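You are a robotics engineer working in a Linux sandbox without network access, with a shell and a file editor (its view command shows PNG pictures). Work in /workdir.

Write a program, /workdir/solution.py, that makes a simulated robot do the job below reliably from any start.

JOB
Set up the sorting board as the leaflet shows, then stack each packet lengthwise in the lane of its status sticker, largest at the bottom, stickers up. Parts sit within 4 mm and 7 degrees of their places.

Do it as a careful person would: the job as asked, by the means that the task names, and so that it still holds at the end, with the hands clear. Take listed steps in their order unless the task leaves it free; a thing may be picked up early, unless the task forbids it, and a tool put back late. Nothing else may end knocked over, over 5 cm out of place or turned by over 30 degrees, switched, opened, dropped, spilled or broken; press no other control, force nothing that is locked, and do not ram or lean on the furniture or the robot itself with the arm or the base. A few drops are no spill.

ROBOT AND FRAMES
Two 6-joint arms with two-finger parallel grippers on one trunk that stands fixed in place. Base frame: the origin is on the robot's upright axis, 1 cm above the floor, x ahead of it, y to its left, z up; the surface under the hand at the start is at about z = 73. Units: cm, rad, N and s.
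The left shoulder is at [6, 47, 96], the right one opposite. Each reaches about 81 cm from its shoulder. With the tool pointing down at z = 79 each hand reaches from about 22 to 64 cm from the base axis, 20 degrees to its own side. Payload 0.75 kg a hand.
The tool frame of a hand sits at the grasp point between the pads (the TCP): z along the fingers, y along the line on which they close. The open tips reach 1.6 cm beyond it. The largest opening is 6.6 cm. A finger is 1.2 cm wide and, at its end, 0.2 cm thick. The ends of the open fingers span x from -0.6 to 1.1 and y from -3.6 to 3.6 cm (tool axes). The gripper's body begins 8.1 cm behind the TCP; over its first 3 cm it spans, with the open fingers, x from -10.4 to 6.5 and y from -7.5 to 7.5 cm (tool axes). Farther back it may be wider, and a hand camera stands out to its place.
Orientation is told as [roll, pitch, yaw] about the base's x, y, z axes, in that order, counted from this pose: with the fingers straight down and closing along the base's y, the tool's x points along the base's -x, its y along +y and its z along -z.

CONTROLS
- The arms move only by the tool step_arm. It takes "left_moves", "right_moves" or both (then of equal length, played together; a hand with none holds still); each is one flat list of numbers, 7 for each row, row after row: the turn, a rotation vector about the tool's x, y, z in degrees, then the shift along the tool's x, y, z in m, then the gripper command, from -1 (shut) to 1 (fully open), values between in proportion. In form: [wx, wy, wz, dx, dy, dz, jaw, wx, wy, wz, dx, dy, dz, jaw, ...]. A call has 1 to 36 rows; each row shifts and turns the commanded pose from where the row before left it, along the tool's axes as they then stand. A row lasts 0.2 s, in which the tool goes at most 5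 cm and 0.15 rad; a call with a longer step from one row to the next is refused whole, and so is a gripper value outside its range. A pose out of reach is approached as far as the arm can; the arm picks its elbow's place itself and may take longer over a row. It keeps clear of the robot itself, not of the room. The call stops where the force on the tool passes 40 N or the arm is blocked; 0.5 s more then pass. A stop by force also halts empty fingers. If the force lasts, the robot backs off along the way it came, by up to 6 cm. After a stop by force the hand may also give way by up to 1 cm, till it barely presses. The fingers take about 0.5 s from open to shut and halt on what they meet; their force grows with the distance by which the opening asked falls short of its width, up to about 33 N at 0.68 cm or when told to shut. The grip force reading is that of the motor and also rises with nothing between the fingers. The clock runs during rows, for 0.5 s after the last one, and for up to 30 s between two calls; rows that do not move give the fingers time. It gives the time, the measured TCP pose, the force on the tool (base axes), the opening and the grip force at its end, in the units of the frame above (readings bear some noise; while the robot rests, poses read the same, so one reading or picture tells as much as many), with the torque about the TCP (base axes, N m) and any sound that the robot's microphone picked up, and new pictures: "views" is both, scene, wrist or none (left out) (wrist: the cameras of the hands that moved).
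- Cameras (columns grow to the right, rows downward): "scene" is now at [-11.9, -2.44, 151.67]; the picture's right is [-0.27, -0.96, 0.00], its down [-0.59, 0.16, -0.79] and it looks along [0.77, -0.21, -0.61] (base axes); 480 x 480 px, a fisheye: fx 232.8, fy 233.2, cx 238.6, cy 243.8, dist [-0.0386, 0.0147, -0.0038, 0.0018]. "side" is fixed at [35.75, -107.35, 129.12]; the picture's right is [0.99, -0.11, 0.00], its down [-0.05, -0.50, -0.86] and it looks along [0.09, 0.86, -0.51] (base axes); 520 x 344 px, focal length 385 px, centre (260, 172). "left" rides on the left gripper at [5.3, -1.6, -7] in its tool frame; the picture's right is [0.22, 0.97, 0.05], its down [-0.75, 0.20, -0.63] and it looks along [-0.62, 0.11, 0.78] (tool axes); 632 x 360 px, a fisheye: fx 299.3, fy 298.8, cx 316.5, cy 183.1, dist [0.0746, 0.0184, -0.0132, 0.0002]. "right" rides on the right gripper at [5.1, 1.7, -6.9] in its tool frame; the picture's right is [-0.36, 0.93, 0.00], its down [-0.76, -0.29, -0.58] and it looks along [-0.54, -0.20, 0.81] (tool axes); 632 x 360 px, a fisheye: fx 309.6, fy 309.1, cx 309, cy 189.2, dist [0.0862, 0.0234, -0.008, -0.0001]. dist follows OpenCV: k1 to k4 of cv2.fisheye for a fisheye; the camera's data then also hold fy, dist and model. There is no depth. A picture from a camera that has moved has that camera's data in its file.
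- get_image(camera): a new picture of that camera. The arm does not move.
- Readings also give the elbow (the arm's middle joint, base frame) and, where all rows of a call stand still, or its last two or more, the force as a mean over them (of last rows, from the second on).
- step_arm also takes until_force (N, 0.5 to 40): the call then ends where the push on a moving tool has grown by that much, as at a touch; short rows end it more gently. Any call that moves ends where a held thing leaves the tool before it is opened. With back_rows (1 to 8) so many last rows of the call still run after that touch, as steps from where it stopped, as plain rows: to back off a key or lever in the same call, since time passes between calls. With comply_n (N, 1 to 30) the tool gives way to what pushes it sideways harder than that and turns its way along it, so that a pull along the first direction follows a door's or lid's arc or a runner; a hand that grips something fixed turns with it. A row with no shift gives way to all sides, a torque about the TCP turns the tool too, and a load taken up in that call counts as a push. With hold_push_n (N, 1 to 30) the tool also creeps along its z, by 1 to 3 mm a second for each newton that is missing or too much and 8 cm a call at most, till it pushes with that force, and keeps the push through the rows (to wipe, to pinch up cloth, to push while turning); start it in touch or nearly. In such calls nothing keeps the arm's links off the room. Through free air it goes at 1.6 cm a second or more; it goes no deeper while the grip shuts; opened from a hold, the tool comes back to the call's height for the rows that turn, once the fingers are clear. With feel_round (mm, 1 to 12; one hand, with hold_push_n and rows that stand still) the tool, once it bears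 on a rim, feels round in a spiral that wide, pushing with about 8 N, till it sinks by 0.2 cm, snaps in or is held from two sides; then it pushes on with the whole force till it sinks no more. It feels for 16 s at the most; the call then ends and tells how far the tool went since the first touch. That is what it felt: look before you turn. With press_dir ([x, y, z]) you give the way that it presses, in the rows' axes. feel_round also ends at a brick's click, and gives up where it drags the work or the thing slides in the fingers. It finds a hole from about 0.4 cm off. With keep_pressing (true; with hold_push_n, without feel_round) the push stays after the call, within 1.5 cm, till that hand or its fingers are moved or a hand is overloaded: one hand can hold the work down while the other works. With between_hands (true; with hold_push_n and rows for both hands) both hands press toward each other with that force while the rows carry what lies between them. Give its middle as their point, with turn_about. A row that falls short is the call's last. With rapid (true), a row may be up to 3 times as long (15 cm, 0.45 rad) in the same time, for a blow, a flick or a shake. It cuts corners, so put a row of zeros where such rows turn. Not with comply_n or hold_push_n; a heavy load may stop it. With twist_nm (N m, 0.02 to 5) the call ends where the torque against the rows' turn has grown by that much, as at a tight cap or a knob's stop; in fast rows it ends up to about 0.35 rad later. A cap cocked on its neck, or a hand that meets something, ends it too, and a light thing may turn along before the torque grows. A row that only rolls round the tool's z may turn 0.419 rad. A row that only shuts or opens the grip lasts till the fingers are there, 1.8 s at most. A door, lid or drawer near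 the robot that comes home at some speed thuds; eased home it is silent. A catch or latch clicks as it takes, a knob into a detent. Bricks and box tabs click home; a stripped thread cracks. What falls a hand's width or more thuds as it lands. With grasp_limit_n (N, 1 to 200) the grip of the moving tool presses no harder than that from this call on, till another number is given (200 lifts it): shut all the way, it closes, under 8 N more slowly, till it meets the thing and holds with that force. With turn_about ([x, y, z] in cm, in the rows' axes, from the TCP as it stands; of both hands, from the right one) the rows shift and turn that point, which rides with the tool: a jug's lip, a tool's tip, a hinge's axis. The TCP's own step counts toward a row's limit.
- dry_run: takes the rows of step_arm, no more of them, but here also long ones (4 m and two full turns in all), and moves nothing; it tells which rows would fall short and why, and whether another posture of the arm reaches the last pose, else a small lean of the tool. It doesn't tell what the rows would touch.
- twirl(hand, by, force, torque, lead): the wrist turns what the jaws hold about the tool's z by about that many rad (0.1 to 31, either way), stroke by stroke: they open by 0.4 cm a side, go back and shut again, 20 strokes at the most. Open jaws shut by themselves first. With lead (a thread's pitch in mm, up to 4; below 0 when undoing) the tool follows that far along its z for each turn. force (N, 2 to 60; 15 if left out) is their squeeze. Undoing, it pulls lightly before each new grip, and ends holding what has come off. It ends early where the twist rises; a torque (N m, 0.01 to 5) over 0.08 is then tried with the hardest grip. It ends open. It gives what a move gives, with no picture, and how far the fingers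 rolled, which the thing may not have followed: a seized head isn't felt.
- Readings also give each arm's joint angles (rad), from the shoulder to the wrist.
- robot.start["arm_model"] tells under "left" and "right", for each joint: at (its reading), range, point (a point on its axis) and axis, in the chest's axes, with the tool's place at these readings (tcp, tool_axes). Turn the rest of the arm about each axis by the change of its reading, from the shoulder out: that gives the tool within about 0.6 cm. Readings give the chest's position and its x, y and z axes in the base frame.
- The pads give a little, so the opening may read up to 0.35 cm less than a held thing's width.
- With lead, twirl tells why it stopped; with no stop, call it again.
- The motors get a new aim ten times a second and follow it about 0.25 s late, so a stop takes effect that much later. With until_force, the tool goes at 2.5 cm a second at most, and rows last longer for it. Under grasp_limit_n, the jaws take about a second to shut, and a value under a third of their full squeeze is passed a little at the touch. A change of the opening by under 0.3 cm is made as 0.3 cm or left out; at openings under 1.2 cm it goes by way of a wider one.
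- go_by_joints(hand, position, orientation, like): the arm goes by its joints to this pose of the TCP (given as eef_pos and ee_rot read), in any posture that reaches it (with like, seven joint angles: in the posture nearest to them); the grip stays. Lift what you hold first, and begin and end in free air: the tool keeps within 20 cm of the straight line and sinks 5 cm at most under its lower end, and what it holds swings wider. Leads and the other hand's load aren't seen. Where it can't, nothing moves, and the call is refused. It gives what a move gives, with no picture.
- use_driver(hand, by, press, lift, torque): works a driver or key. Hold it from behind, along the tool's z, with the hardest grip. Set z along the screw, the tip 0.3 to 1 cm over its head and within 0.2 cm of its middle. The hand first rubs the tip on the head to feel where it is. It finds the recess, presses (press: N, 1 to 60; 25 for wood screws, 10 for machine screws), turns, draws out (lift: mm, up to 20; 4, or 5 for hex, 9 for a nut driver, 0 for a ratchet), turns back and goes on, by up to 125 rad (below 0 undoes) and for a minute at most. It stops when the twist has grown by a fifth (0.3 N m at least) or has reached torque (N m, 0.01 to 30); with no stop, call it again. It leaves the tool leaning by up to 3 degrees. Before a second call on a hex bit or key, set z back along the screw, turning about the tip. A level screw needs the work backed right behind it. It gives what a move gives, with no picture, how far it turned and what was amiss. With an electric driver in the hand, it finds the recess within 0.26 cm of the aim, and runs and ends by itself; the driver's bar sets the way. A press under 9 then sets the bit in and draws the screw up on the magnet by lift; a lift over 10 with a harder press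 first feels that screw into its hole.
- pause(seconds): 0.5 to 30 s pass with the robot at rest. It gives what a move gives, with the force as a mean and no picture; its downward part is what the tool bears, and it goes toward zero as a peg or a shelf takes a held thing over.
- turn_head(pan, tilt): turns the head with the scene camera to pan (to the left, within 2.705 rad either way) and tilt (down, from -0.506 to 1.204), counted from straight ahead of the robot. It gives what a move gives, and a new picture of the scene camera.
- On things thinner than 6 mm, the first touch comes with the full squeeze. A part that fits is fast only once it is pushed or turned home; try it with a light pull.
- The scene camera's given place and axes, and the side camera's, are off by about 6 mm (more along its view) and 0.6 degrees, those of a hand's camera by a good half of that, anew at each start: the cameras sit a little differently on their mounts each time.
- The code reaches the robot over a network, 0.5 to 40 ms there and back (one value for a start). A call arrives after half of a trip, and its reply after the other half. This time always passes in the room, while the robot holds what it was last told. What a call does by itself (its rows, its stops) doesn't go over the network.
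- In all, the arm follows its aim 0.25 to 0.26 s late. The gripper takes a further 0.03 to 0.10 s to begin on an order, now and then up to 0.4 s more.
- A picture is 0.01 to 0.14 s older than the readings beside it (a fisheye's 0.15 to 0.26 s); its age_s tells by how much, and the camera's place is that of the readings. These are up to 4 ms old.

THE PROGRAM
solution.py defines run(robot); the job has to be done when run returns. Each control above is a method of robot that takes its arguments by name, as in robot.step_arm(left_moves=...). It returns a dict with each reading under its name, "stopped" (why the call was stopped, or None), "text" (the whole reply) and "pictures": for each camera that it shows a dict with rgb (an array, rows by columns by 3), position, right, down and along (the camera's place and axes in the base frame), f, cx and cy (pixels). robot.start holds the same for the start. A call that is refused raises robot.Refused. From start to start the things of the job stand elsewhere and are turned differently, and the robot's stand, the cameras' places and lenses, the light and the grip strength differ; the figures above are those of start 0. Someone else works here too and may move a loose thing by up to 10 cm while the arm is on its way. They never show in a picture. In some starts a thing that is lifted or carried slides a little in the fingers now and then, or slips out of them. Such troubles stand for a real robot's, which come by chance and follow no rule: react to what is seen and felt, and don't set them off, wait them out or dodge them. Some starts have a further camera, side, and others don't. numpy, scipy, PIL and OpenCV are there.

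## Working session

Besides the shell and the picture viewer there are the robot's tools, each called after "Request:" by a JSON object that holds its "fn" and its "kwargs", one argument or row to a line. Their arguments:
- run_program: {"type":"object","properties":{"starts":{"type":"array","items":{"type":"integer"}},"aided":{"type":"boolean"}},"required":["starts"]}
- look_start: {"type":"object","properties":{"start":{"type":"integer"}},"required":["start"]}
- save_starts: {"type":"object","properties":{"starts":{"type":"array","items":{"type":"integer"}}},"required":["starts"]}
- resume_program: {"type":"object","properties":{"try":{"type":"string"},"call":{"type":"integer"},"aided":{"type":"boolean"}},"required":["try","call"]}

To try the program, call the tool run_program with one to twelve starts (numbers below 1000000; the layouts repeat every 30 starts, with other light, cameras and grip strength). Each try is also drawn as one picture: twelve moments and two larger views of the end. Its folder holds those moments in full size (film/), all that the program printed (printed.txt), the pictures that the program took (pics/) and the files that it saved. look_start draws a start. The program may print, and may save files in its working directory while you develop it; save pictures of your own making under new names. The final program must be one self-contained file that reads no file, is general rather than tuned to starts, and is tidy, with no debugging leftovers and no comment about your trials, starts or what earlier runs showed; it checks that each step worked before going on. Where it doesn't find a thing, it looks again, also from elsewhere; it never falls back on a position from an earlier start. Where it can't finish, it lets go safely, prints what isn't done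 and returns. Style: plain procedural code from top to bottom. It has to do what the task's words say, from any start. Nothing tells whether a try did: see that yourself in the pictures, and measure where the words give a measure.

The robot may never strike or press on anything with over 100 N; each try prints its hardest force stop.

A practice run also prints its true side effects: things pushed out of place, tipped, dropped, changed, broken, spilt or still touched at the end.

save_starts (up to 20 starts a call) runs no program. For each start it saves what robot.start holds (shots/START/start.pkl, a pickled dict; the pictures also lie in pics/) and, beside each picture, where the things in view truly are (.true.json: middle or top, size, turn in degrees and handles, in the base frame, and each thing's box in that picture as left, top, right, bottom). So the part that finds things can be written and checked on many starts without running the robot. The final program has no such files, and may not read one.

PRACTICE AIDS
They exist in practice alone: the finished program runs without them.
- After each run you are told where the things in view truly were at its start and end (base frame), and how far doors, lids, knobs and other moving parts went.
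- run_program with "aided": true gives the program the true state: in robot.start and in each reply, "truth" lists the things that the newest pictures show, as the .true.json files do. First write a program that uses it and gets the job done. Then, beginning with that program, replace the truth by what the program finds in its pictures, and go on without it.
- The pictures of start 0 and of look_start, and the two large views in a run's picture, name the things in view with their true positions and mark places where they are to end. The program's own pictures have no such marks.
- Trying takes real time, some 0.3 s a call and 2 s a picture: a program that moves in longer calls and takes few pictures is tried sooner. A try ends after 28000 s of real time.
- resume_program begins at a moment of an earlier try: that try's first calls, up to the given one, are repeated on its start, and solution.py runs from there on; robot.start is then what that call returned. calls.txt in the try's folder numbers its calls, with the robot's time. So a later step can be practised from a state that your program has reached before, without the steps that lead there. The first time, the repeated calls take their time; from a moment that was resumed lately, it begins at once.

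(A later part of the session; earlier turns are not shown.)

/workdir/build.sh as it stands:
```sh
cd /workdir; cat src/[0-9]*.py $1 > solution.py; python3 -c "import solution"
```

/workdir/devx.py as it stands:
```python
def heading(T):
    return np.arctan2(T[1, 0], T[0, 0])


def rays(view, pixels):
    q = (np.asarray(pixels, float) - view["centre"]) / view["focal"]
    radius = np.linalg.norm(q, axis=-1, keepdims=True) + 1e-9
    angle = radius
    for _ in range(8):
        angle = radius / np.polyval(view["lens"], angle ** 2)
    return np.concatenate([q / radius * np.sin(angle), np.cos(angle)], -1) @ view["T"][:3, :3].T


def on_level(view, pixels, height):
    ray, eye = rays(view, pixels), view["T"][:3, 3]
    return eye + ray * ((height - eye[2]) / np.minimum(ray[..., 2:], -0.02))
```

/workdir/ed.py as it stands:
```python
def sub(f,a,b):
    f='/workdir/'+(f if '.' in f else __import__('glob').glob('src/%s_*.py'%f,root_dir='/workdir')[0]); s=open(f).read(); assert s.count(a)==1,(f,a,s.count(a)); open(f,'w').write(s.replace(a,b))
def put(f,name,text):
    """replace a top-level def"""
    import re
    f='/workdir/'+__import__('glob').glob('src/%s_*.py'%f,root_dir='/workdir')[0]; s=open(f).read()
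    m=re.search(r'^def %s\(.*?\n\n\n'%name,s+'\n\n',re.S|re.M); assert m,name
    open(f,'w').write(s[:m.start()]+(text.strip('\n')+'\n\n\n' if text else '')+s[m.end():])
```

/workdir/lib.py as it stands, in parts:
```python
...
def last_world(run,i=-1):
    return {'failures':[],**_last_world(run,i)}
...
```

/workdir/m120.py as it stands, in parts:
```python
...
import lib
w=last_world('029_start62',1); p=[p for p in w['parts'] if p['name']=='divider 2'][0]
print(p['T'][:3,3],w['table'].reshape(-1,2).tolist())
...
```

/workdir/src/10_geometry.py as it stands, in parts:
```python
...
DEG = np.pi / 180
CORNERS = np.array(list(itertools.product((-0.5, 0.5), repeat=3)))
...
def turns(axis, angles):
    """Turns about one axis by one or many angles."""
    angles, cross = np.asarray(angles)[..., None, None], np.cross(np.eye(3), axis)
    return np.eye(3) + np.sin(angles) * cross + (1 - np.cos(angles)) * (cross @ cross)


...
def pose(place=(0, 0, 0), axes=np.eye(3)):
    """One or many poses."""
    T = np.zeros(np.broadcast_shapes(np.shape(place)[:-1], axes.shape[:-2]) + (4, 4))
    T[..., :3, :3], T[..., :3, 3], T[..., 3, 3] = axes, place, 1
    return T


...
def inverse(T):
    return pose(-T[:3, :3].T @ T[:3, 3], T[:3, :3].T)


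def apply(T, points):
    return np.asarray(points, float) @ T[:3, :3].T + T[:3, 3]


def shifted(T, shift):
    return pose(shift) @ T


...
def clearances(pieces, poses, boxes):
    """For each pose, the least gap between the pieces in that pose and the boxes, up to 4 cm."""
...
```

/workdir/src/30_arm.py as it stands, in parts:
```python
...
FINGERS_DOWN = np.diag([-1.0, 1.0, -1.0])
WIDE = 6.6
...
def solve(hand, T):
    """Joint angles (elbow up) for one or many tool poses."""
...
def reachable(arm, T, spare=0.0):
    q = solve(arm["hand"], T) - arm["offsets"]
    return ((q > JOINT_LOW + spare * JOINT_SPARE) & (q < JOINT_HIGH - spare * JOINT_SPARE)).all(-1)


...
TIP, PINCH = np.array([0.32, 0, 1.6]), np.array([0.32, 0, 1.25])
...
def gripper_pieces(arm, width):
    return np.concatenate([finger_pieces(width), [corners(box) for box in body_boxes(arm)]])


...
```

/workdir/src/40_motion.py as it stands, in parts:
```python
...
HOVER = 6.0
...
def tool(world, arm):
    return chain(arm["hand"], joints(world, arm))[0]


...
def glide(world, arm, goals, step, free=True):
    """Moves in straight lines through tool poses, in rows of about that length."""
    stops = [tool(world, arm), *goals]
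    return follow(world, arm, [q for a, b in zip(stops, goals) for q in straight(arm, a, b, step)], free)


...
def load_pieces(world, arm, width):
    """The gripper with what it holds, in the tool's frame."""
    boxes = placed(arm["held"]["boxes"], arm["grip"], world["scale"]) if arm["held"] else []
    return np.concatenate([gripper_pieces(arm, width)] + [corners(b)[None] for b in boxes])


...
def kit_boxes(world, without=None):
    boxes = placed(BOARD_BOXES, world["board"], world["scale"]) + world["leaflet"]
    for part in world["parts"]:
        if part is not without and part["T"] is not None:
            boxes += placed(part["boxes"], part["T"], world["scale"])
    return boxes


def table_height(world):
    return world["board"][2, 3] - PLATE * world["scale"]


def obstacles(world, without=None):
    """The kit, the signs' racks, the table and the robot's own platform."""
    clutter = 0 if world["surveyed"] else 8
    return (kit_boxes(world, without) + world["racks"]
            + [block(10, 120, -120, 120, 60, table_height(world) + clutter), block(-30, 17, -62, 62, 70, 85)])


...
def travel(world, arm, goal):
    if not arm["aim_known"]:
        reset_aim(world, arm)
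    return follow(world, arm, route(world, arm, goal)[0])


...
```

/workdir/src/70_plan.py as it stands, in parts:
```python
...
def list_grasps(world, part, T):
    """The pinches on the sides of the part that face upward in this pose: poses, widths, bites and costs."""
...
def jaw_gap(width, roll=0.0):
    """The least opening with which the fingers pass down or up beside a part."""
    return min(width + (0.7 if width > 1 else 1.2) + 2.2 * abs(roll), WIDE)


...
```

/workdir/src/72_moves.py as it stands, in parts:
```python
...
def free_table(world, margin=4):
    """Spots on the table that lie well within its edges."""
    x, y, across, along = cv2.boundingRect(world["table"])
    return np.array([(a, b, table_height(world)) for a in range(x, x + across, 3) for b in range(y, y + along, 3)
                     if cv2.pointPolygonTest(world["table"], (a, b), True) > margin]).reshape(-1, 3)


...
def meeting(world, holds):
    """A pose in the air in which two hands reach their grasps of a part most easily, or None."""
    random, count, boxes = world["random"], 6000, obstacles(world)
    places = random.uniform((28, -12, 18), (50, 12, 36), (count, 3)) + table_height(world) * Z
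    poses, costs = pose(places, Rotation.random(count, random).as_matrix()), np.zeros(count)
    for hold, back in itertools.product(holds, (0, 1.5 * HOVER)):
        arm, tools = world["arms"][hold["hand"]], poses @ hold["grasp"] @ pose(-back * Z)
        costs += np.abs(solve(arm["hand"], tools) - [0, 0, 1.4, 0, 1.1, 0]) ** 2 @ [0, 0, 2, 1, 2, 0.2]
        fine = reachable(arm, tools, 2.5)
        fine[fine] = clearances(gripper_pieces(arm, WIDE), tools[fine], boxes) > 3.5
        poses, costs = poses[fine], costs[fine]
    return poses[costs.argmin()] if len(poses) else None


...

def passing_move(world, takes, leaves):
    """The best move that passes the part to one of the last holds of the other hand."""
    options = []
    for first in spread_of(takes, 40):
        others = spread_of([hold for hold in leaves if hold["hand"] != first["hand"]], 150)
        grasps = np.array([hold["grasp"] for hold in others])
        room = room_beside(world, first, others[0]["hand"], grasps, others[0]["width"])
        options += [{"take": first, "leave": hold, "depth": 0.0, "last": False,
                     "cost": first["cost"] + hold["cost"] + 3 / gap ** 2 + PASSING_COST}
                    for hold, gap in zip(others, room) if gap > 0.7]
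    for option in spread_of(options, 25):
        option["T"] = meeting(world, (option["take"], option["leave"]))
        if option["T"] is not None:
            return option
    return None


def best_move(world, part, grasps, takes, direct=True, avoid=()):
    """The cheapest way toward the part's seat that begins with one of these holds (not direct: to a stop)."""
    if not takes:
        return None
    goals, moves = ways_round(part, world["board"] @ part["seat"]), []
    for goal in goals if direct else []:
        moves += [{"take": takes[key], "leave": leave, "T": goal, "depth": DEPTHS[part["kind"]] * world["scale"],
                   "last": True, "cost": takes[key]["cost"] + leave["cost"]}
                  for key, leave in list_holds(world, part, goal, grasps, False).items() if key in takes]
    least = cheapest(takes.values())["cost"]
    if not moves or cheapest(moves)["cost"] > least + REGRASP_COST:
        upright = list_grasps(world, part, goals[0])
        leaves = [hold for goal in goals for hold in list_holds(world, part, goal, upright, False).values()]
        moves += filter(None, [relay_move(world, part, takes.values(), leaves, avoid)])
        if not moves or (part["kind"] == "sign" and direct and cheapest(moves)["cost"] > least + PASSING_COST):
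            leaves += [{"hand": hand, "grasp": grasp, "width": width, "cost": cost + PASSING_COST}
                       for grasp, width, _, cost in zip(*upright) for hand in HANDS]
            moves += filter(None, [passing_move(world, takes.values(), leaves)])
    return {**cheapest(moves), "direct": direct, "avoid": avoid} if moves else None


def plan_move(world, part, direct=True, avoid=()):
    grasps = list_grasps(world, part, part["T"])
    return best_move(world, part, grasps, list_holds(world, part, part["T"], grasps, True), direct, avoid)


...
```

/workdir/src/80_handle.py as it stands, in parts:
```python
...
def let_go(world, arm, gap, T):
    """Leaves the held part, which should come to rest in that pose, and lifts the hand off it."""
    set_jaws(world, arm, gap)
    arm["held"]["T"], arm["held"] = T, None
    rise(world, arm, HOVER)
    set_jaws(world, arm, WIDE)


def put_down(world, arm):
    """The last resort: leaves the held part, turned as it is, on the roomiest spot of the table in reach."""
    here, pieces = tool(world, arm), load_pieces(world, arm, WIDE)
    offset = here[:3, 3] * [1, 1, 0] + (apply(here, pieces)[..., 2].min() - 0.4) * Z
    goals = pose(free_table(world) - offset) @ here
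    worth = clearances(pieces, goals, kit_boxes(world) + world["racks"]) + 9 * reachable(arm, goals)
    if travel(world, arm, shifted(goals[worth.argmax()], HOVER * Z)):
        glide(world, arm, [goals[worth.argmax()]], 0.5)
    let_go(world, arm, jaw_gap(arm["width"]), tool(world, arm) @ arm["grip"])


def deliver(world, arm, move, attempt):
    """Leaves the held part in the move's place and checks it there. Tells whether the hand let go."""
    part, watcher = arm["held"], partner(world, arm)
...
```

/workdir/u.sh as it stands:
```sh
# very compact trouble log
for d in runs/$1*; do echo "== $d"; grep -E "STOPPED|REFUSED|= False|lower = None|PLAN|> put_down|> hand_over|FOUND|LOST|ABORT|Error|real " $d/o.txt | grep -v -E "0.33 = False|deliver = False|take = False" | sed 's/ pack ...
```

```bash
cd /workdir && cat ed.py && sed -n 1,159p src/10_geometry.py
```

```text
def sub(f,a,b):
    f='/workdir/'+(f if '.' in f else __import__('glob').glob('src/%s_*.py'%f,root_dir='/workdir')[0]); s=open(f).read(); assert s.count(a)==1,(f,a,s.count(a)); open(f,'w').write(s.replace(a,b))
def put(f,name,text):
    """replace a top-level def"""
    import re
    f='/workdir/'+__import__('glob').glob('src/%s_*.py'%f,root_dir='/workdir')[0]; s=open(f).read()
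    m=re.search(r'^def %s\(.*?\n\n\n'%name,s+'\n\n',re.S|re.M); assert m,name
    open(f,'w').write(s[:m.start()]+(text.strip('\n')+'\n\n\n' if text else '')+s[m.end():])
"""Sets up the sorting board (dividers, signs) and stacks the packets in their lanes.

Lengths are in cm, angles in rad, poses are 4 x 4 matrices in the base frame.
"""
import itertools

import cv2
import numpy as np
from scipy.spatial.transform import Rotation

X, Y, Z = np.eye(3)
DEG = np.pi / 180
CORNERS = np.array(list(itertools.product((-0.5, 0.5), repeat=3)))


# ---------------------------------------------------------------- geometry

def turn(vector):
    return cv2.Rodrigues(np.asarray(vector, float))[0]


def turns(axis, angles):
    """Turns about one axis by one or many angles."""
    angles, cross = np.asarray(angles)[..., None, None], np.cross(np.eye(3), axis)
    return np.eye(3) + np.sin(angles) * cross + (1 - np.cos(angles)) * (cross @ cross)


def turn_of(matrix):
    return Rotation.from_matrix(matrix[:3, :3]).as_rotvec()


def pose(place=(0, 0, 0), axes=np.eye(3)):
    """One or many poses."""
    T = np.zeros(np.broadcast_shapes(np.shape(place)[:-1], axes.shape[:-2]) + (4, 4))
    T[..., :3, :3], T[..., :3, 3], T[..., 3, 3] = axes, place, 1
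    return T


def about(point, axes):
    """A turn about a point."""
    return pose(point - axes @ point, axes)


def inverse(T):
    return pose(-T[:3, :3].T @ T[:3, 3], T[:3, :3].T)


def apply(T, points):
    return np.asarray(points, float) @ T[:3, :3].T + T[:3, 3]


def shifted(T, shift):
    return pose(shift) @ T


def twisted(T, twist):
    """T shifted by twist[:3] and turned about its own origin by twist[3:]."""
    return pose(T[:3, 3] + twist[:3], turn(twist[3:6]) @ T[:3, :3])


def twist_between(A, B):
    return np.r_[B[:3, 3] - A[:3, 3], turn_of(B[:3, :3] @ A[:3, :3].T)]


def unit(v):
    return v / (np.linalg.norm(v, axis=-1, keepdims=True) + 1e-12)


def block(x0, x1, y0, y1, z0, z1):
    """A box as (pose of its middle, size)."""
    low, high = np.array([x0, y0, z0], float), np.array([x1, y1, z1], float)
    return pose((low + high) / 2), np.abs(high - low)


def placed(boxes, T, scale):
    return [(T @ pose(B[:3, 3] * scale, B[:3, :3]), size * scale) for B, size in boxes]


def hidden(eye, points, boxes, margin=-0.02):
    """Which points have one of the boxes between themselves and the eye."""
    out = np.zeros(len(points), bool)
    for T, size in boxes:
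        start = (eye - T[:3, 3]) @ T[:3, :3]
        ray = (points - eye) @ T[:3, :3]
        ray[np.abs(ray) < 1e-9] = 1e-9
        half = np.sign(ray) * (size / 2 + margin)
        enter, leave = ((-half - start) / ray).max(1), ((half - start) / ray).min(1)
        out |= (enter < leave) & (enter < 1) & (leave > 0)
    return out


def corners(box):
    return apply(box[0], CORNERS * box[1])


def gaps(pieces, boxes):
    """Distance (a lower bound; negative in overlap) of each convex piece of 8 corners from each box."""
    frames, half = np.array([b[0] for b in boxes]), np.array([b[1] for b in boxes]) / 2
    local = (pieces[:, None] - frames[:, None, :3, 3]) @ frames[:, :3, :3]
    gap = (np.maximum(local.min(2), -local.max(2)) - half).max(2)
    piece, box = np.nonzero(gap < 2.5)
    near = local[piece, box]
    sides = near[:, [4, 2, 1, 3, 5, 7]] - near[:, [0, 0, 0, 2, 4, 6]]
    axes = np.concatenate([np.cross(sides[:, [0, 0, 0, 1, 1]], sides[:, [1, 2, 3, 2, 4]])]
                          + [np.cross(sides, axis) for axis in (X, Y, Z)], 1)
    axes = unit(axes + 1e-7)
    spans = axes @ near.transpose(0, 2, 1)
    apart = np.maximum(spans.min(2), -spans.max(2)) - (np.abs(axes) * half[box, None]).sum(2)
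    gap[piece, box] = np.maximum(gap[piece, box], apart.max(1))
    return gap


def clearances(pieces, poses, boxes):
    """For each pose, the least gap between the pieces in that pose and the boxes, up to 4 cm."""
    out = np.full(len(poses), 4.0)
    middles = poses[:, None, :3, 3] + pieces.mean(1) @ np.swapaxes(poses[:, :3, :3], 1, 2)
    radii = np.linalg.norm(pieces - pieces.mean(1, keepdims=True), axis=2).max(1)
    for T, size in boxes:
        distance = np.linalg.norm(np.maximum(np.abs(apply(inverse(T), middles)) - size / 2, 0), axis=2) - radii
        which, piece = np.nonzero((distance < out[:, None]) & (out[:, None] > -0.5))
        if len(which):
            moved = pieces[piece] @ np.swapaxes(poses[which, :3, :3], 1, 2) + poses[which, None, :3, 3]
            np.minimum.at(out, which, gaps(moved, [(T, size)])[:, 0])
    return out


# ---------------------------------------------------------------- cameras

def make_view(picture):
    axes = np.array([picture["right"], picture["down"], picture["along"]], float).T
    rgb = np.ascontiguousarray(picture["rgb"], np.uint8)
    return {"T": pose(picture["position"], Rotation.from_matrix(axes).as_matrix()),
            "focal": np.array([picture["f"], picture.get("fy", picture["f"])], float),
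            "centre": np.array([picture["cx"], picture["cy"]], float) - 0.5,
            "lens": np.r_[np.asarray(picture["dist"], float)[::-1], 1.0],
            "rgb": rgb, "free": np.ones(rgb.shape[:2], np.uint8)}


def project(view, points):
    q = (points - view["T"][:3, 3]) @ view["T"][:3, :3]
    radius = np.hypot(q[..., 0], q[..., 1]) + 1e-9
    angle = np.minimum(np.arctan2(radius, q[..., 2]), 1.45)
    stretch = angle * np.polyval(view["lens"], angle ** 2) / radius
    return view["centre"] + view["focal"] * q[..., :2] * stretch[..., None]


def sample(image, pixels, how=cv2.INTER_LINEAR):
    flat = np.asarray(pixels, np.float32).reshape(-1, 2)
    grid = np.resize(flat, (len(flat) // 512 + 1, 512, 2))
    values = cv2.remap(image, grid, None, how).astype(np.float32)
    return values.reshape((-1,) + image.shape[2:])[:len(flat)].reshape(pixels.shape[:-1] + image.shape[2:])


def in_sight(view, pixels, border=3):
    rows, columns = view["free"].shape
    inside = (pixels >= border).all(-1) & (pixels < np.array([columns, rows]) - border - 1).all(-1)
    return inside & (sample(view["free"], pixels, cv2.INTER_NEAREST) > 0)
```

```bash
cd /workdir && cat > e1.py <<'E'
from ed import *
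put('80','put_down','''
def put_down(world, arm):
    """The last resort: leaves the held part on the roomiest spot of the table in reach, if possible upright."""
    pieces, spots = load_pieces(world, arm, jaw_gap(arm["width"])), free_table(world) + 0.3 * Z
    ways = [tool(world, arm), *pose(axes=turns(Z, np.arange(0, 360, 20) * DEG)) @ inverse(arm["grip"])]
    feet = [(*(way @ arm["grip"])[:2, 3], apply(way, pieces)[..., 2].min()) for way in ways]
    goals = np.concatenate([shifted(way, spots - foot) for way, foot in zip(ways, feet)])
    worth = clearances(pieces, goals, kit_boxes(world) + world["racks"]) + 9 * reachable(arm, goals)
    worth[:len(spots)] = np.minimum(worth[:len(spots)], 9 + worth[:len(spots)] / 40)
    if travel(world, arm, shifted(goals[worth.argmax()], HOVER * Z)):
        glide(world, arm, [goals[worth.argmax()]], 0.5)
    let_go(world, arm, jaw_gap(arm["width"]), tool(world, arm) @ arm["grip"])
''')
sub('72','''    """A pose in the air in which two hands reach their grasps of a part most easily, or None."""''','''    """A pose low over the table's middle in which two hands easily reach their grasps of a part, or None."""''')
sub('72','''    places = random.uniform((28, -12, 18), (50, 12, 36), (count, 3)) + table_height(world) * Z
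    poses, costs = pose(places, Rotation.random(count, random).as_matrix()), np.zeros(count)''','''    places = random.uniform((30, -12, 13), (52, 12, 36), (count, 3)) + table_height(world) * Z
    poses, costs = pose(places, Rotation.random(count, random).as_matrix()), places @ [-0.7, 0, 0.5]''')
sub('72','world["random"], 6000,','world["random"], 12000,')
E
python3 e1.py; cat > m121.py <<'E'
from lib import *
import lib
w=last_world('029_start62',1); p=[p for p in w['parts'] if p['name']=='divider 2'][0]
for run,i,n in (('029_start62',1,'divider 2'),('029_start60',1,'divider 3'),('029_start61',1,'divider 4'),('029_start65',1,'divider 1'),('029_start64',2,'divider 4')):
    v=last_world(run,i); t=time.time(); m=plan_move(v,[q for q in v['parts'] if q['name']==n][0]); print(m['T'][:3,3]-table_height(v)*Z,round(time.time()-t,1),[solve(h['hand'],m['T']@h['grasp']).round(1) for h in (m['take'],m['leave'])])
G=list_grasps(w,p,w['board']@p['seat'])
a=w['arms']['left']
lib.travel=lambda w,a,g:print('goal',(g@a['grip'])[:3,3],(g@a['grip'])[2,:3],reachable(a,g[None]),clearances(load_pieces(w,a,1.5),shifted(g,-HOVER*Z)[None],kit_boxes(w)+w['racks']))
lib.let_go=lambda *a:0
lib.tool=lambda w,a:pose((40,0,100),FINGERS_DOWN)
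for g,wd,b,c in zip(*G):
    t=apply(g,TIP)
    if abs(t[1]+1.9)<.15 and abs(t[2]-2.9)<.1 and abs(np.arcsin(g[1,2])/DEG-7.5)<1:
        a.update(held=p,grip=inverse(g),width=wd); p['T']=None
        t=time.time(); put_down(w,a); print(time.time()-t)
import resource; print(resource.getrusage(0).ru_maxrss/1024)
E
python3 m121.py
```

```text
[51.639 -7.537 15.824] 1.0 [array([0.4, 1. , 0.9, 1.2, 1.3, 2.7]), array([-1. ,  0.9,  0.7,  0.3,  1. , -1.4])]
[48.352 -7.057 14.033] 1.0 [array([0.4, 0.8, 1.3, 1.4, 1.1, 2.1]), array([-1.1,  0.9,  1. ,  0.7,  0.9,  1.5])]
[51.22   6.744 15.119] 1.0 [array([ 0.7,  0.9,  1.2,  1.6,  0.9, -0.8]), array([-0.7,  0.6,  1.2, -0.1,  0.9, -0.8])]
[46.812 10.116 13.789] 1.0 [array([ 1.2,  1. ,  0.9, -1.4,  1. , -0.5]), array([-0.4,  0.6,  1.4, -0.7,  1.2, -1.8])]
[49.739 -3.829 16.162] 1.1 [array([-0.9,  0.7,  1.1, -0.1,  0.9,  2.5]), array([ 0.4,  0.8,  1.3,  1.4,  1.2, -0.3])]
goal [31.    13.    79.569] [0. 0. 1.] [ True] [1.131]
0.3196132183074951
goal [31.    13.    79.569] [0. 0. 1.] [ True] [1.131]
0.3130159378051758
111.4921875
```

```bash
cd /workdir && cat > e1.py <<'E'
from ed import *
put('72','meeting','''
def meeting(world, part, holds):
    """A pose low over the table's middle in which two hands easily reach their grasps of a part, or None."""
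    random, count, boxes = world["random"], 12000, obstacles(world, part)
    places = random.uniform((30, -12, 13), (48, 12, 36), (count, 3)) + table_height(world) * Z
    poses = pose(places, Rotation.random(count, random).as_matrix())
    poses = poses[clearances(((CORNERS + Z / 2) * part["size"])[None], poses, boxes) > 3.5]
    costs = poses[:, :3, 3] @ [-0.5, 0, 0.4]
    for hold, back in itertools.product(holds, (0, 1.5 * HOVER)):
        arm, tools = world["arms"][hold["hand"]], poses @ hold["grasp"] @ pose(-back * Z)
        costs += np.abs(solve(arm["hand"], tools) - [0, 0, 1.4, 0, 1.1, 0]) ** 2 @ [0, 0, 2, 1, 2, 0.2]
        fine = reachable(arm, tools, 2.5)
        fine[fine] = clearances(gripper_pieces(arm, WIDE), tools[fine], boxes) > 3.5
        poses, costs = poses[fine], costs[fine]
    return poses[costs.argmin()] if len(poses) else None
''')
sub('72','def passing_move(world, takes, leaves):','def passing_move(world, part, takes, leaves):')
sub('72','meeting(world, (option','meeting(world, part, (option')
sub('72','passing_move(world, takes.values(), leaves)','passing_move(world, part, takes.values(), leaves)')
E
python3 e1.py; python3 m121.py; sh build.sh "dbg0.py dbg5.py"
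```

```text
[47.704 -7.537 15.824] 1.1 [array([0.4, 0.8, 1.2, 1.2, 1.2, 2.5]), array([-1. ,  0.8,  0.9,  0.3,  0.9, -1.5])]
[45.015 -7.057 14.033] 1.1 [array([0.4, 0.7, 1.5, 1.5, 1.1, 2. ]), array([-1.2,  0.8,  1.1,  0.8,  0.9,  1.4])]
[47.362  6.744 15.119] 1.1 [array([ 0.7,  0.8,  1.4,  1.7,  0.8, -1. ]), array([-0.7,  0.5,  1.4, -0.1,  0.8, -0.9])]
[47.664 10.231 13.467] 1.0 [array([ 1.1,  0.8,  1.1, -1. ,  0.6, -0.7]), array([-0.4,  0.7,  1.1, -0.7,  1.4, -2.3])]
[46.15  -3.829 16.162] 1.2 [array([-0.9,  0.6,  1.2, -0.1,  0.8,  2.5]), array([ 0.4,  0.7,  1.5,  1.4,  1.2, -0.4])]
goal [31.    13.    79.569] [0. 0. 1.] [ True] [1.131]
0.3306264877319336
goal [31.    13.    79.569] [0. 0. 1.] [ True] [1.131]
0.32701659202575684
110.9765625
```

Request:
{"fn": "run_program", "kwargs": {
  "starts": [67,70,71,72,74,77]
}}

```text
start 67: the program ran to its end; ended at 1671 s after 759 calls; force stops 0; side effects: none; picture: runs/030_start67/film.png
truly, at the start (base frame, cm): short lane divider middle [33.2, -10.8, 77.2], turned -2.0 degrees; short lane divider middle [36.4, -31.4, 77.2], turned 7.0 degrees; short lane divider middle [39.7, -10.7, 77.2], turned 0.0 degrees; short lane divider middle [41.8, -30.0, 77.2], turned 1.0 degrees; yellow lane sign middle [62.0, 10.3, 78.1], turned -91.0 degrees; blue lane sign middle [61.8, 20.1, 78.1], turned 86.0 degrees; green lane sign middle [62.9, -61.9, 78.1], turned 90.0 degrees; red lane sign middle [62.9, -51.3, 78.1], turned -90.0 degrees; large done packet middle [40.4, 22.7, 76.9], turned -91.0 degrees; large problem packet middle [38.3, 5.9, 77.1], turned -86.0 degrees; large in process packet middle [39.3, -46.2, 77.0], turned 88.0 degrees; large pending packet middle [36.0, -66.9,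 76.8], turned 85.0 degrees; medium pending packet middle [34.6, 14.8, 76.4], turned 80.0 degrees; medium problem packet middle [50.6, 14.6, 76.7], turned -76.0 degrees; medium done packet middle [38.2, -56.6, 76.5], turned 169.0 degrees; small in process packet middle [69.7, 18.5, 76.2], turned 94.0 degrees
truly, at the end (base frame, cm): short lane divider middle [54.3, -21.1, 78.0], turned -90.0 degrees; short lane divider middle [54.1, -41.9, 78.0], turned 90.0 degrees; short lane divider middle [54.4, -10.7, 78.0], turned -90.0 degrees; short lane divider middle [54.3, -31.5, 78.0], turned -90.0 degrees; yellow lane sign middle [44.0, -5.4, 78.5], turned -90.0 degrees; blue lane sign middle [44.0, -15.8, 78.5], turned 90.0 degrees; green lane sign middle [43.9, -26.3, 78.5], turned -90.0 degrees; red lane sign middle [43.9, -36.7, 78.5], turned 90.0 degrees; large done packet middle [54.3, -26.2, 77.7], turned -90.0 degrees; large problem packet middle [54.1, -36.7, 77.9], turned -90.0 degrees; large in process packet middle [54.3, -16.0, 77.8], turned -91.0 degrees; large pending packet middle [54.3, -5.4, 77.6], turned -90.0 degrees; medium pending packet middle [54.2, -5.5, 81.6], turned -90.0 degrees; medium problem packet middle [54.1, -36.8, 82.5], turned -90.0 degrees; medium done packet middle [54.4, -26.4, 81.9], turned -90.0 degrees; small in process packet middle [54.3, -15.8, 81.8], turned -89.0 degrees

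start 70: the program ran to its end; ended at 1662 s after 737 calls; force stops 0; side effects: none; picture: runs/030_start70/film.png
truly, at the start (base frame, cm): short lane divider middle [34.8, 11.5, 76.6], turned -22.0 degrees; short lane divider middle [30.0, -9.9, 76.6], turned 178.0 degrees; short lane divider middle [42.4, 9.2, 76.6], turned 12.0 degrees; short lane divider middle [40.5, -13.0, 76.6], turned -7.0 degrees; yellow lane sign middle [58.8, -45.9, 77.5], turned -96.0 degrees; blue lane sign middle [58.7, -36.2, 77.5], turned 82.0 degrees; green lane sign middle [67.8, 34.6, 77.5], turned -96.0 degrees; red lane sign middle [66.7, 24.7, 77.5], turned 84.0 degrees; large done packet middle [43.5, 42.5, 76.4], turned -86.0 degrees; large problem packet middle [55.5, 34.3, 76.5], turned 72.0 degrees; large in process packet middle [34.3, -29.6, 76.5], turned 77.0 degrees; large pending packet middle [34.3, -48.1, 76.3], turned -86.0 degrees; medium pending packet middle [40.6, 34.1, 75.9], turned 88.0 degrees; medium problem packet middle [43.0, 22.9, 76.2], turned -116.0 degrees; medium done packet middle [30.7, -39.1, 76.0], turned -92.0 degrees; small in process packet middle [59.0, 41.0, 75.7], turned -97.0 degrees
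truly, at the end (base frame, cm): short lane divider middle [55.9, 5.0, 77.4], turned 84.0 degrees; short lane divider middle [53.7, -14.4, 77.4], turned 84.0 degrees; short lane divider middle [54.6, -4.7, 77.4], turned -96.0 degrees; short lane divider middle [52.3, -24.1, 77.4], turned -96.0 degrees; yellow lane sign middle [46.7, 10.9, 77.8], turned -97.0 degrees; blue lane sign middle [45.6, 1.3, 77.8], turned 83.0 degrees; green lane sign middle [44.5, -8.5, 77.8], turned -96.0 degrees; red lane sign middle [43.5, -18.1, 77.8], turned 83.0 degrees; large done packet middle [54.0, -9.6, 77.1], turned -96.0 degrees; large problem packet middle [53.1, -19.3, 77.3], turned -96.0 degrees; large in process packet middle [55.1, 0.3, 77.2], turned -97.0 degrees; large pending packet middle [56.2, 9.9, 77.0], turned -96.0 degrees; medium pending packet middle [56.4, 9.9, 80.7], turned -96.0 degrees; medium problem packet middle [53.0, -19.1, 81.6], turned -97.0 degrees; medium done packet middle [54.3, -9.6, 81.0], turned -97.0 degrees; small in process packet middle [55.1, 0.2, 80.9], turned -97.0 degrees

start 71: the program ran to its end; ended at 1633 s after 766 calls; force stops 0; side effects: none; picture: runs/030_start71/film.png
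truly, at the start (base frame, cm): short lane divider middle [33.6, 5.9, 76.4], turned 3.0 degrees; short lane divider middle [37.2, -18.7, 76.4], turned -174.0 degrees; short lane divider middle [40.3, 2.1, 76.4], turned 22.0 degrees; short lane divider middle [41.7, -14.8, 76.4], turned 17.0 degrees; yellow lane sign middle [67.2, -45.9, 77.4], turned 92.0 degrees; blue lane sign middle [66.9, -35.3, 77.4], turned 92.0 degrees; green lane sign middle [64.8, 25.1, 77.4], turned 92.0 degrees; red lane sign middle [65.6, 36.2, 77.4], turned 95.0 degrees; large done packet middle [38.5, 40.5, 76.1], turned -65.0 degrees; large problem packet middle [42.1, 18.3, 76.3], turned -64.0 degrees; large in process packet middle [37.4, -32.8, 76.2], turned 101.0 degrees; large pending packet middle [40.7, -52.0, 76.0], turned -90.0 degrees; medium pending packet middle [39.7, 28.3, 75.6], turned 78.0 degrees; medium problem packet middle [49.4, 33.0, 75.9], turned -161.0 degrees; medium done packet middle [40.5, -43.9, 75.7], turned -80.0 degrees; small in process packet middle [60.2, 42.0, 75.4], turned -49.0 degrees
truly, at the end (base frame, cm): short lane divider middle [56.6, 5.0, 77.3], turned 92.0 degrees; short lane divider middle [58.0, -26.1, 77.3], turned 92.0 degrees; short lane divider middle [57.2, -5.4, 77.3], turned -88.0 degrees; short lane divider middle [57.6, -15.7, 77.3], turned -88.0 degrees; yellow lane sign middle [46.4, 9.8, 77.7], turned -88.0 degrees; blue lane sign middle [46.8, -0.6, 77.7], turned 92.0 degrees; green lane sign middle [47.1, -11.0, 77.7], turned 92.0 degrees; red lane sign middle [47.5, -21.3, 77.7], turned 92.0 degrees; large done packet middle [57.1, -10.7, 76.9], turned -88.0 degrees; large problem packet middle [57.7, -20.9,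 77.2], turned -88.0 degrees; large in process packet middle [57.1, -0.2, 77.0], turned -88.0 degrees; large pending packet middle [56.5, 10.2, 76.8], turned -88.0 degrees; medium pending packet middle [56.5, 10.0, 80.8], turned -88.0 degrees; medium problem packet middle [57.6, -21.0, 81.7], turned -88.0 degrees; medium done packet middle [57.3, -10.6, 81.1], turned -88.0 degrees; small in process packet middle [56.7, -0.2, 81.0], turned -87.0 degrees

start 72: the program ran to its end; ended at 1743 s after 810 calls; force stops 0; side effects: none; picture: runs/030_start72/film.png
truly, at the start (base frame, cm): short lane divider middle [30.2, -11.3, 76.3], turned -14.0 degrees; short lane divider middle [30.9, -31.9, 76.3], turned -169.0 degrees; short lane divider middle [40.1, 8.5, 76.3], turned -67.0 degrees; short lane divider middle [35.6, -29.8, 76.3], turned 5.0 degrees; yellow lane sign middle [63.2, -46.7, 77.2], turned 93.0 degrees; blue lane sign middle [61.3, -55.9, 77.2], turned -88.0 degrees; green lane sign middle [58.7, 23.2, 77.2], turned -87.0 degrees; red lane sign middle [60.1, 13.2, 77.2], turned 92.0 degrees; large done packet middle [36.3, 26.1, 76.0], turned -95.0 degrees; large problem packet middle [37.3, -10.7, 76.2], turned -5.0 degrees; large in process packet middle [34.4, -46.9, 76.1], turned 86.0 degrees; large pending packet middle [39.3, -64.1, 75.9], turned -90.0 degrees; medium pending packet middle [53.3, -43.8, 75.5], turned -82.0 degrees; medium problem packet middle [35.0, 15.6, 75.8], turned -74.0 degrees; medium done packet middle [44.3, -55.2, 75.6], turned -88.0 degrees; small in process packet middle [51.4, 29.2, 75.3], turned 148.0 degrees
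truly, at the end (base frame, cm): short lane divider middle [52.4, -17.4, 77.1], turned -88.0 degrees; short lane divider middle [53.0, -37.5, 77.1], turned 92.0 degrees; short lane divider middle [52.1, -7.4, 77.1], turned -88.0 degrees; short lane divider middle [52.7, -27.4, 77.1], turned -88.0 degrees; yellow lane sign middle [41.9, -2.7, 77.5], turned -88.0 degrees; blue lane sign middle [42.3, -12.7, 77.5], turned 92.0 degrees; green lane sign middle [42.7, -22.7, 77.5], turned 92.0 degrees; red lane sign middle [43.0, -32.8, 77.5], turned -88.0 degrees; large done packet middle [52.6, -22.6, 76.8], turned -89.0 degrees; large problem packet middle [52.8, -32.5, 77.0], turned -88.0 degrees; large in process packet middle [52.3, -12.4, 76.9], turned -88.0 degrees; large pending packet middle [52.0, -2.3, 76.7], turned -89.0 degrees; medium pending packet middle [51.8, -2.3, 80.6], turned -89.0 degrees; medium problem packet middle [53.1, -32.5, 81.5], turned -88.0 degrees; medium done packet middle [52.6, -22.5, 80.9], turned -88.0 degrees; small in process packet middle [52.3, -12.4, 80.8], turned -88.0 degrees

start 74: the program ran to its end; ended at 1700 s after 769 calls; force stops 0; side effects: none; picture: runs/030_start74/film.png
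truly, at the start (base frame, cm): short lane divider middle [33.9, 5.7, 75.8], turned -4.0 degrees; short lane divider middle [34.5, -15.2, 75.8], turned 14.0 degrees; short lane divider middle [41.9, 2.0, 75.8], turned -167.0 degrees; short lane divider middle [42.2, -15.1, 75.8], turned 14.0 degrees; yellow lane sign middle [63.6, 29.7, 76.6], turned -88.0 degrees; blue lane sign middle [67.0, -41.4, 76.6], turned -88.0 degrees; green lane sign middle [64.2, 39.3, 76.6], turned -88.0 degrees; red lane sign middle [65.6, -30.9, 76.6], turned -85.0 degrees; large done packet middle [39.3, 44.1, 75.5], turned -101.0 degrees; large problem packet middle [42.4, -38.0, 75.7], turned -97.0 degrees; large in process packet middle [39.8, -29.0, 75.6], turned 86.0 degrees; large pending packet middle [37.6, 22.3, 75.4], turned 86.0 degrees; medium pending packet middle [36.2, 32.6, 75.0], turned 93.0 degrees; medium problem packet middle [40.4, -48.6, 75.3], turned 89.0 degrees; medium done packet middle [49.6, 34.6, 75.1], turned -85.0 degrees; small in process packet middle [55.9, 25.0, 74.8], turned 41.0 degrees
truly, at the end (base frame, cm): short lane divider middle [56.7, 8.3, 76.5], turned 92.0 degrees; short lane divider middle [57.6, -20.4, 76.5], turned -88.0 degrees; short lane divider middle [57.0, -1.3, 76.5], turned 92.0 degrees; short lane divider middle [57.3, -10.9, 76.5], turned -88.0 degrees; yellow lane sign middle [47.0, 12.6, 76.9], turned -88.0 degrees; blue lane sign middle [47.2, 3.1, 76.9], turned -88.0 degrees; green lane sign middle [47.6, -6.5, 76.9], turned -88.0 degrees; red lane sign middle [47.9, -16.0, 76.9], turned -88.0 degrees; large done packet middle [57.1, -6.0, 76.3], turned -88.0 degrees; large problem packet middle [57.4, -15.4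, 76.5], turned -88.0 degrees; large in process packet middle [56.6, 3.5, 76.4], turned -88.0 degrees; large pending packet middle [56.4, 13.0, 76.2], turned -88.0 degrees; medium pending packet middle [56.5, 13.0, 79.8], turned -88.0 degrees; medium problem packet middle [57.3, -15.5, 80.6], turned -88.0 degrees; medium done packet middle [56.9, -6.1, 80.1], turned -88.0 degrees; small in process packet middle [56.7, 3.4, 80.0], turned -88.0 degrees

start 77: the program ran to its end; ended at 1595 s after 715 calls; force stops 0; side effects: none; picture: runs/030_start77/film.png
truly, at the start (base frame, cm): short lane divider middle [31.9, 0.2, 77.0], turned -3.0 degrees; short lane divider middle [33.2, -27.2, 77.0], turned -174.0 degrees; short lane divider middle [39.0, -1.7, 77.0], turned 14.0 degrees; short lane divider middle [42.7, -25.6, 77.0], turned -17.0 degrees; yellow lane sign middle [65.6, -51.5, 77.8], turned -88.0 degrees; blue lane sign middle [63.0, 19.5, 77.8], turned -88.0 degrees; green lane sign middle [65.3, -42.0, 77.8], turned 92.0 degrees; red lane sign middle [61.7, 28.1, 77.8], turned 95.0 degrees; large done packet middle [35.8, 22.2, 76.7], turned -87.0 degrees; large problem packet middle [55.3, 13.6, 76.9], turned 118.0 degrees; large in process packet middle [56.3, -39.2, 76.8], turned 46.0 degrees; large pending packet middle [45.0, -56.3, 76.6], turned -84.0 degrees; medium pending packet middle [34.6, 29.9, 76.2], turned 95.0 degrees; medium problem packet middle [43.2, -37.4, 76.5], turned -77.0 degrees; medium done packet middle [45.9, -46.1, 76.3], turned 88.0 degrees; small in process packet middle [49.6, 34.3, 76.0], turned 126.0 degrees
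truly, at the end (base frame, cm): short lane divider middle [55.1, -2.4, 77.7], turned -88.0 degrees; short lane divider middle [56.0, -30.1, 77.7], turned 92.0 degrees; short lane divider middle [55.5, -11.6, 77.7], turned -88.0 degrees; short lane divider middle [55.8, -20.8, 77.7], turned -88.0 degrees; yellow lane sign middle [45.8, 1.9, 78.1], turned 92.0 degrees; blue lane sign middle [46.1, -7.3, 78.1], turned -88.0 degrees; green lane sign middle [46.5, -16.5, 78.1], turned 92.0 degrees; red lane sign middle [46.8, -25.8, 78.1], turned 92.0 degrees; large done packet middle [55.7, -16.2, 77.4], turned -89.0 degrees; large problem packet middle [55.9, -25.4, 77.6], turned -88.0 degrees; large in process packet middle [55.3, -6.9, 77.5], turned -88.0 degrees; large pending packet middle [54.8, 2.2, 77.3], turned -88.0 degrees; medium pending packet middle [55.0, 2.4, 80.9], turned -87.0 degrees; medium problem packet middle [55.7, -25.5, 81.7], turned -88.0 degrees; medium done packet middle [55.5, -16.1, 81.1], turned -88.0 degrees; small in process packet middle [55.2, -7.0, 81.0], turned -88.0 degrees
```

```bash
cd /workdir; cp -r src bak/src_030; sh u.sh 030 | tr '|' '\n' | grep -v PLAN; cat runs/030_*/printed.txt; cat m76.py; tail -2 truth.txt; ls runs/030_start67/film
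```

```text
== runs/030_start67
404 row 6 (right hand): the held thing left the tool
404 glide right 2.20 True = False
427 FOUND large green [35.49 -2.04 74.67] up [-0. -0. 1.]
633 lower = None 
634 HO
END 1671.5 #759 real 1580 cpu 118 MB 200

== runs/030_start70
382 confirm large red = False
405 FOUND large red [35.77 -6.68 74.34] up [-0. -0. 1.]
END 1662.0 #737 real 1545 cpu 124 MB 201

== runs/030_start71
533 confirm large blue = False
547 FOUND large blue [37.99 -26.66 74.19] up [0. -0. 1.]
687 settle right = False
687 lower = None 
END 1632.9 #766 real 1535 cpu 120 MB 208

== runs/030_start72
END 1743.0 #810 real 1629 cpu 109 MB 212

== runs/030_start74
384 confirm large green = False
397 FOUND large green [45.95 44.28 73.5] up [0. -0. 1.]
629 row 8 (left hand): the held thing left the tool
653 FOUND small yellow [36.72 -5.64 73.52] up [0. 0. 1.]
END 1700.2 #769 real 1611 cpu 131 MB 213

== runs/030_start77
356 confirm large red = False
367 FOUND large red [52.55 18.01 74.65] up [-0. -0. 1.]
END 1595.0 #715 real 1512 cpu 117 MB 201

from lib import *
import sys
from scipy.optimize import least_squares
N=['large green','large red','large blue','large yellow','medium yellow','medium red','medium green','small blue']; A=[]
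for l in open('truth.txt'):
    run,*v=l.split()
    if not run.startswith(tuple(sys.argv[1:])): continue
    P=np.array(v,float).reshape(-1,2); D=P[:4][np.argsort(-P[:4,1])]; S=P[4:8]
    try: w=last_world(run); k0=w['scale']
    except Exception: w=None; k0=None
    loc=lambda x,Q:(Q-x[:2])@turn(x[2]*Z)[:2,:2]
    f=lambda x:np.r_[((loc(x,D)-x[3]*np.c_[[0]*4,SLOTS])/[.14,.045]).ravel(),((loc(x,S)-x[3]*np.c_[[POCKET_X]*4,LANES])/[.055,.06]).ravel(),(x[3]-k0)/.002 if k0 else 0]
    x=least_squares(f,[55,0,0,1]).x
    E=np.array([loc(x,q)-x[3]*np.array([0,LANES[COLOURS.index(n.split()[1])]]) for n,q in zip(N,P[8:])])*10
    print(run,'k %.3f'%x[3],' '.join('%.1f,%.1f'%tuple(e) for e in E),'div',(loc(x,D)[:,0]*10).round(1),'max %.1f'%np.nanmax(np.linalg.norm(E,axis=1)))
    if w: M=np.array([[(inverse(w['board'])@p['T']-p['seat'])[:2,3]*10 for p in w['parts'] if p['name']==n+' packet' and p['T'] is not None] or [[np.nan]*2] for n in N])[:,0]; M[np.abs(M)>9]=np.nan; A.append(np.c_[E,M,M-E])
if A: A=np.concatenate(A); print('true, own, diff: mean',np.nanmean(A,0).round(2),'sd',np.nanstd(A,0).round(2))
025_start75 50.5 -12.4 51.8 -31.2 51.3 -21.7 52.6 -40.6 40.9 -8.2 41.5 -17.7 42.2 -27.1 42.9 -36.6 51.4 -26.5 52.2 -36.0 51.0 -17.0 50.1 -7.6 50.3 -7.5 52.2 -35.9 51.5 -26.5 51.0 -17.1
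025_start98 62.6 -11.0 64.3 -31.9 61.6 -0.7 63.3 -21.5 50.8 3.6 51.7 -6.9 52.7 -17.3 53.7 -27.7 62.9 -16.4 63.8 -26.6 61.8 -5.9 61.1 4.5 60.9 4.6 63.9 -26.6 62.9 -16.2 61.9 -5.9
00_0s.png
01_35s.png
02_104s.png
03_162s.png
04_234s.png
05_361s.png
06_585s.png
07_812s.png
08_1005s.png
09_1179s.png
10_1451s.png
11_1671s.png
```

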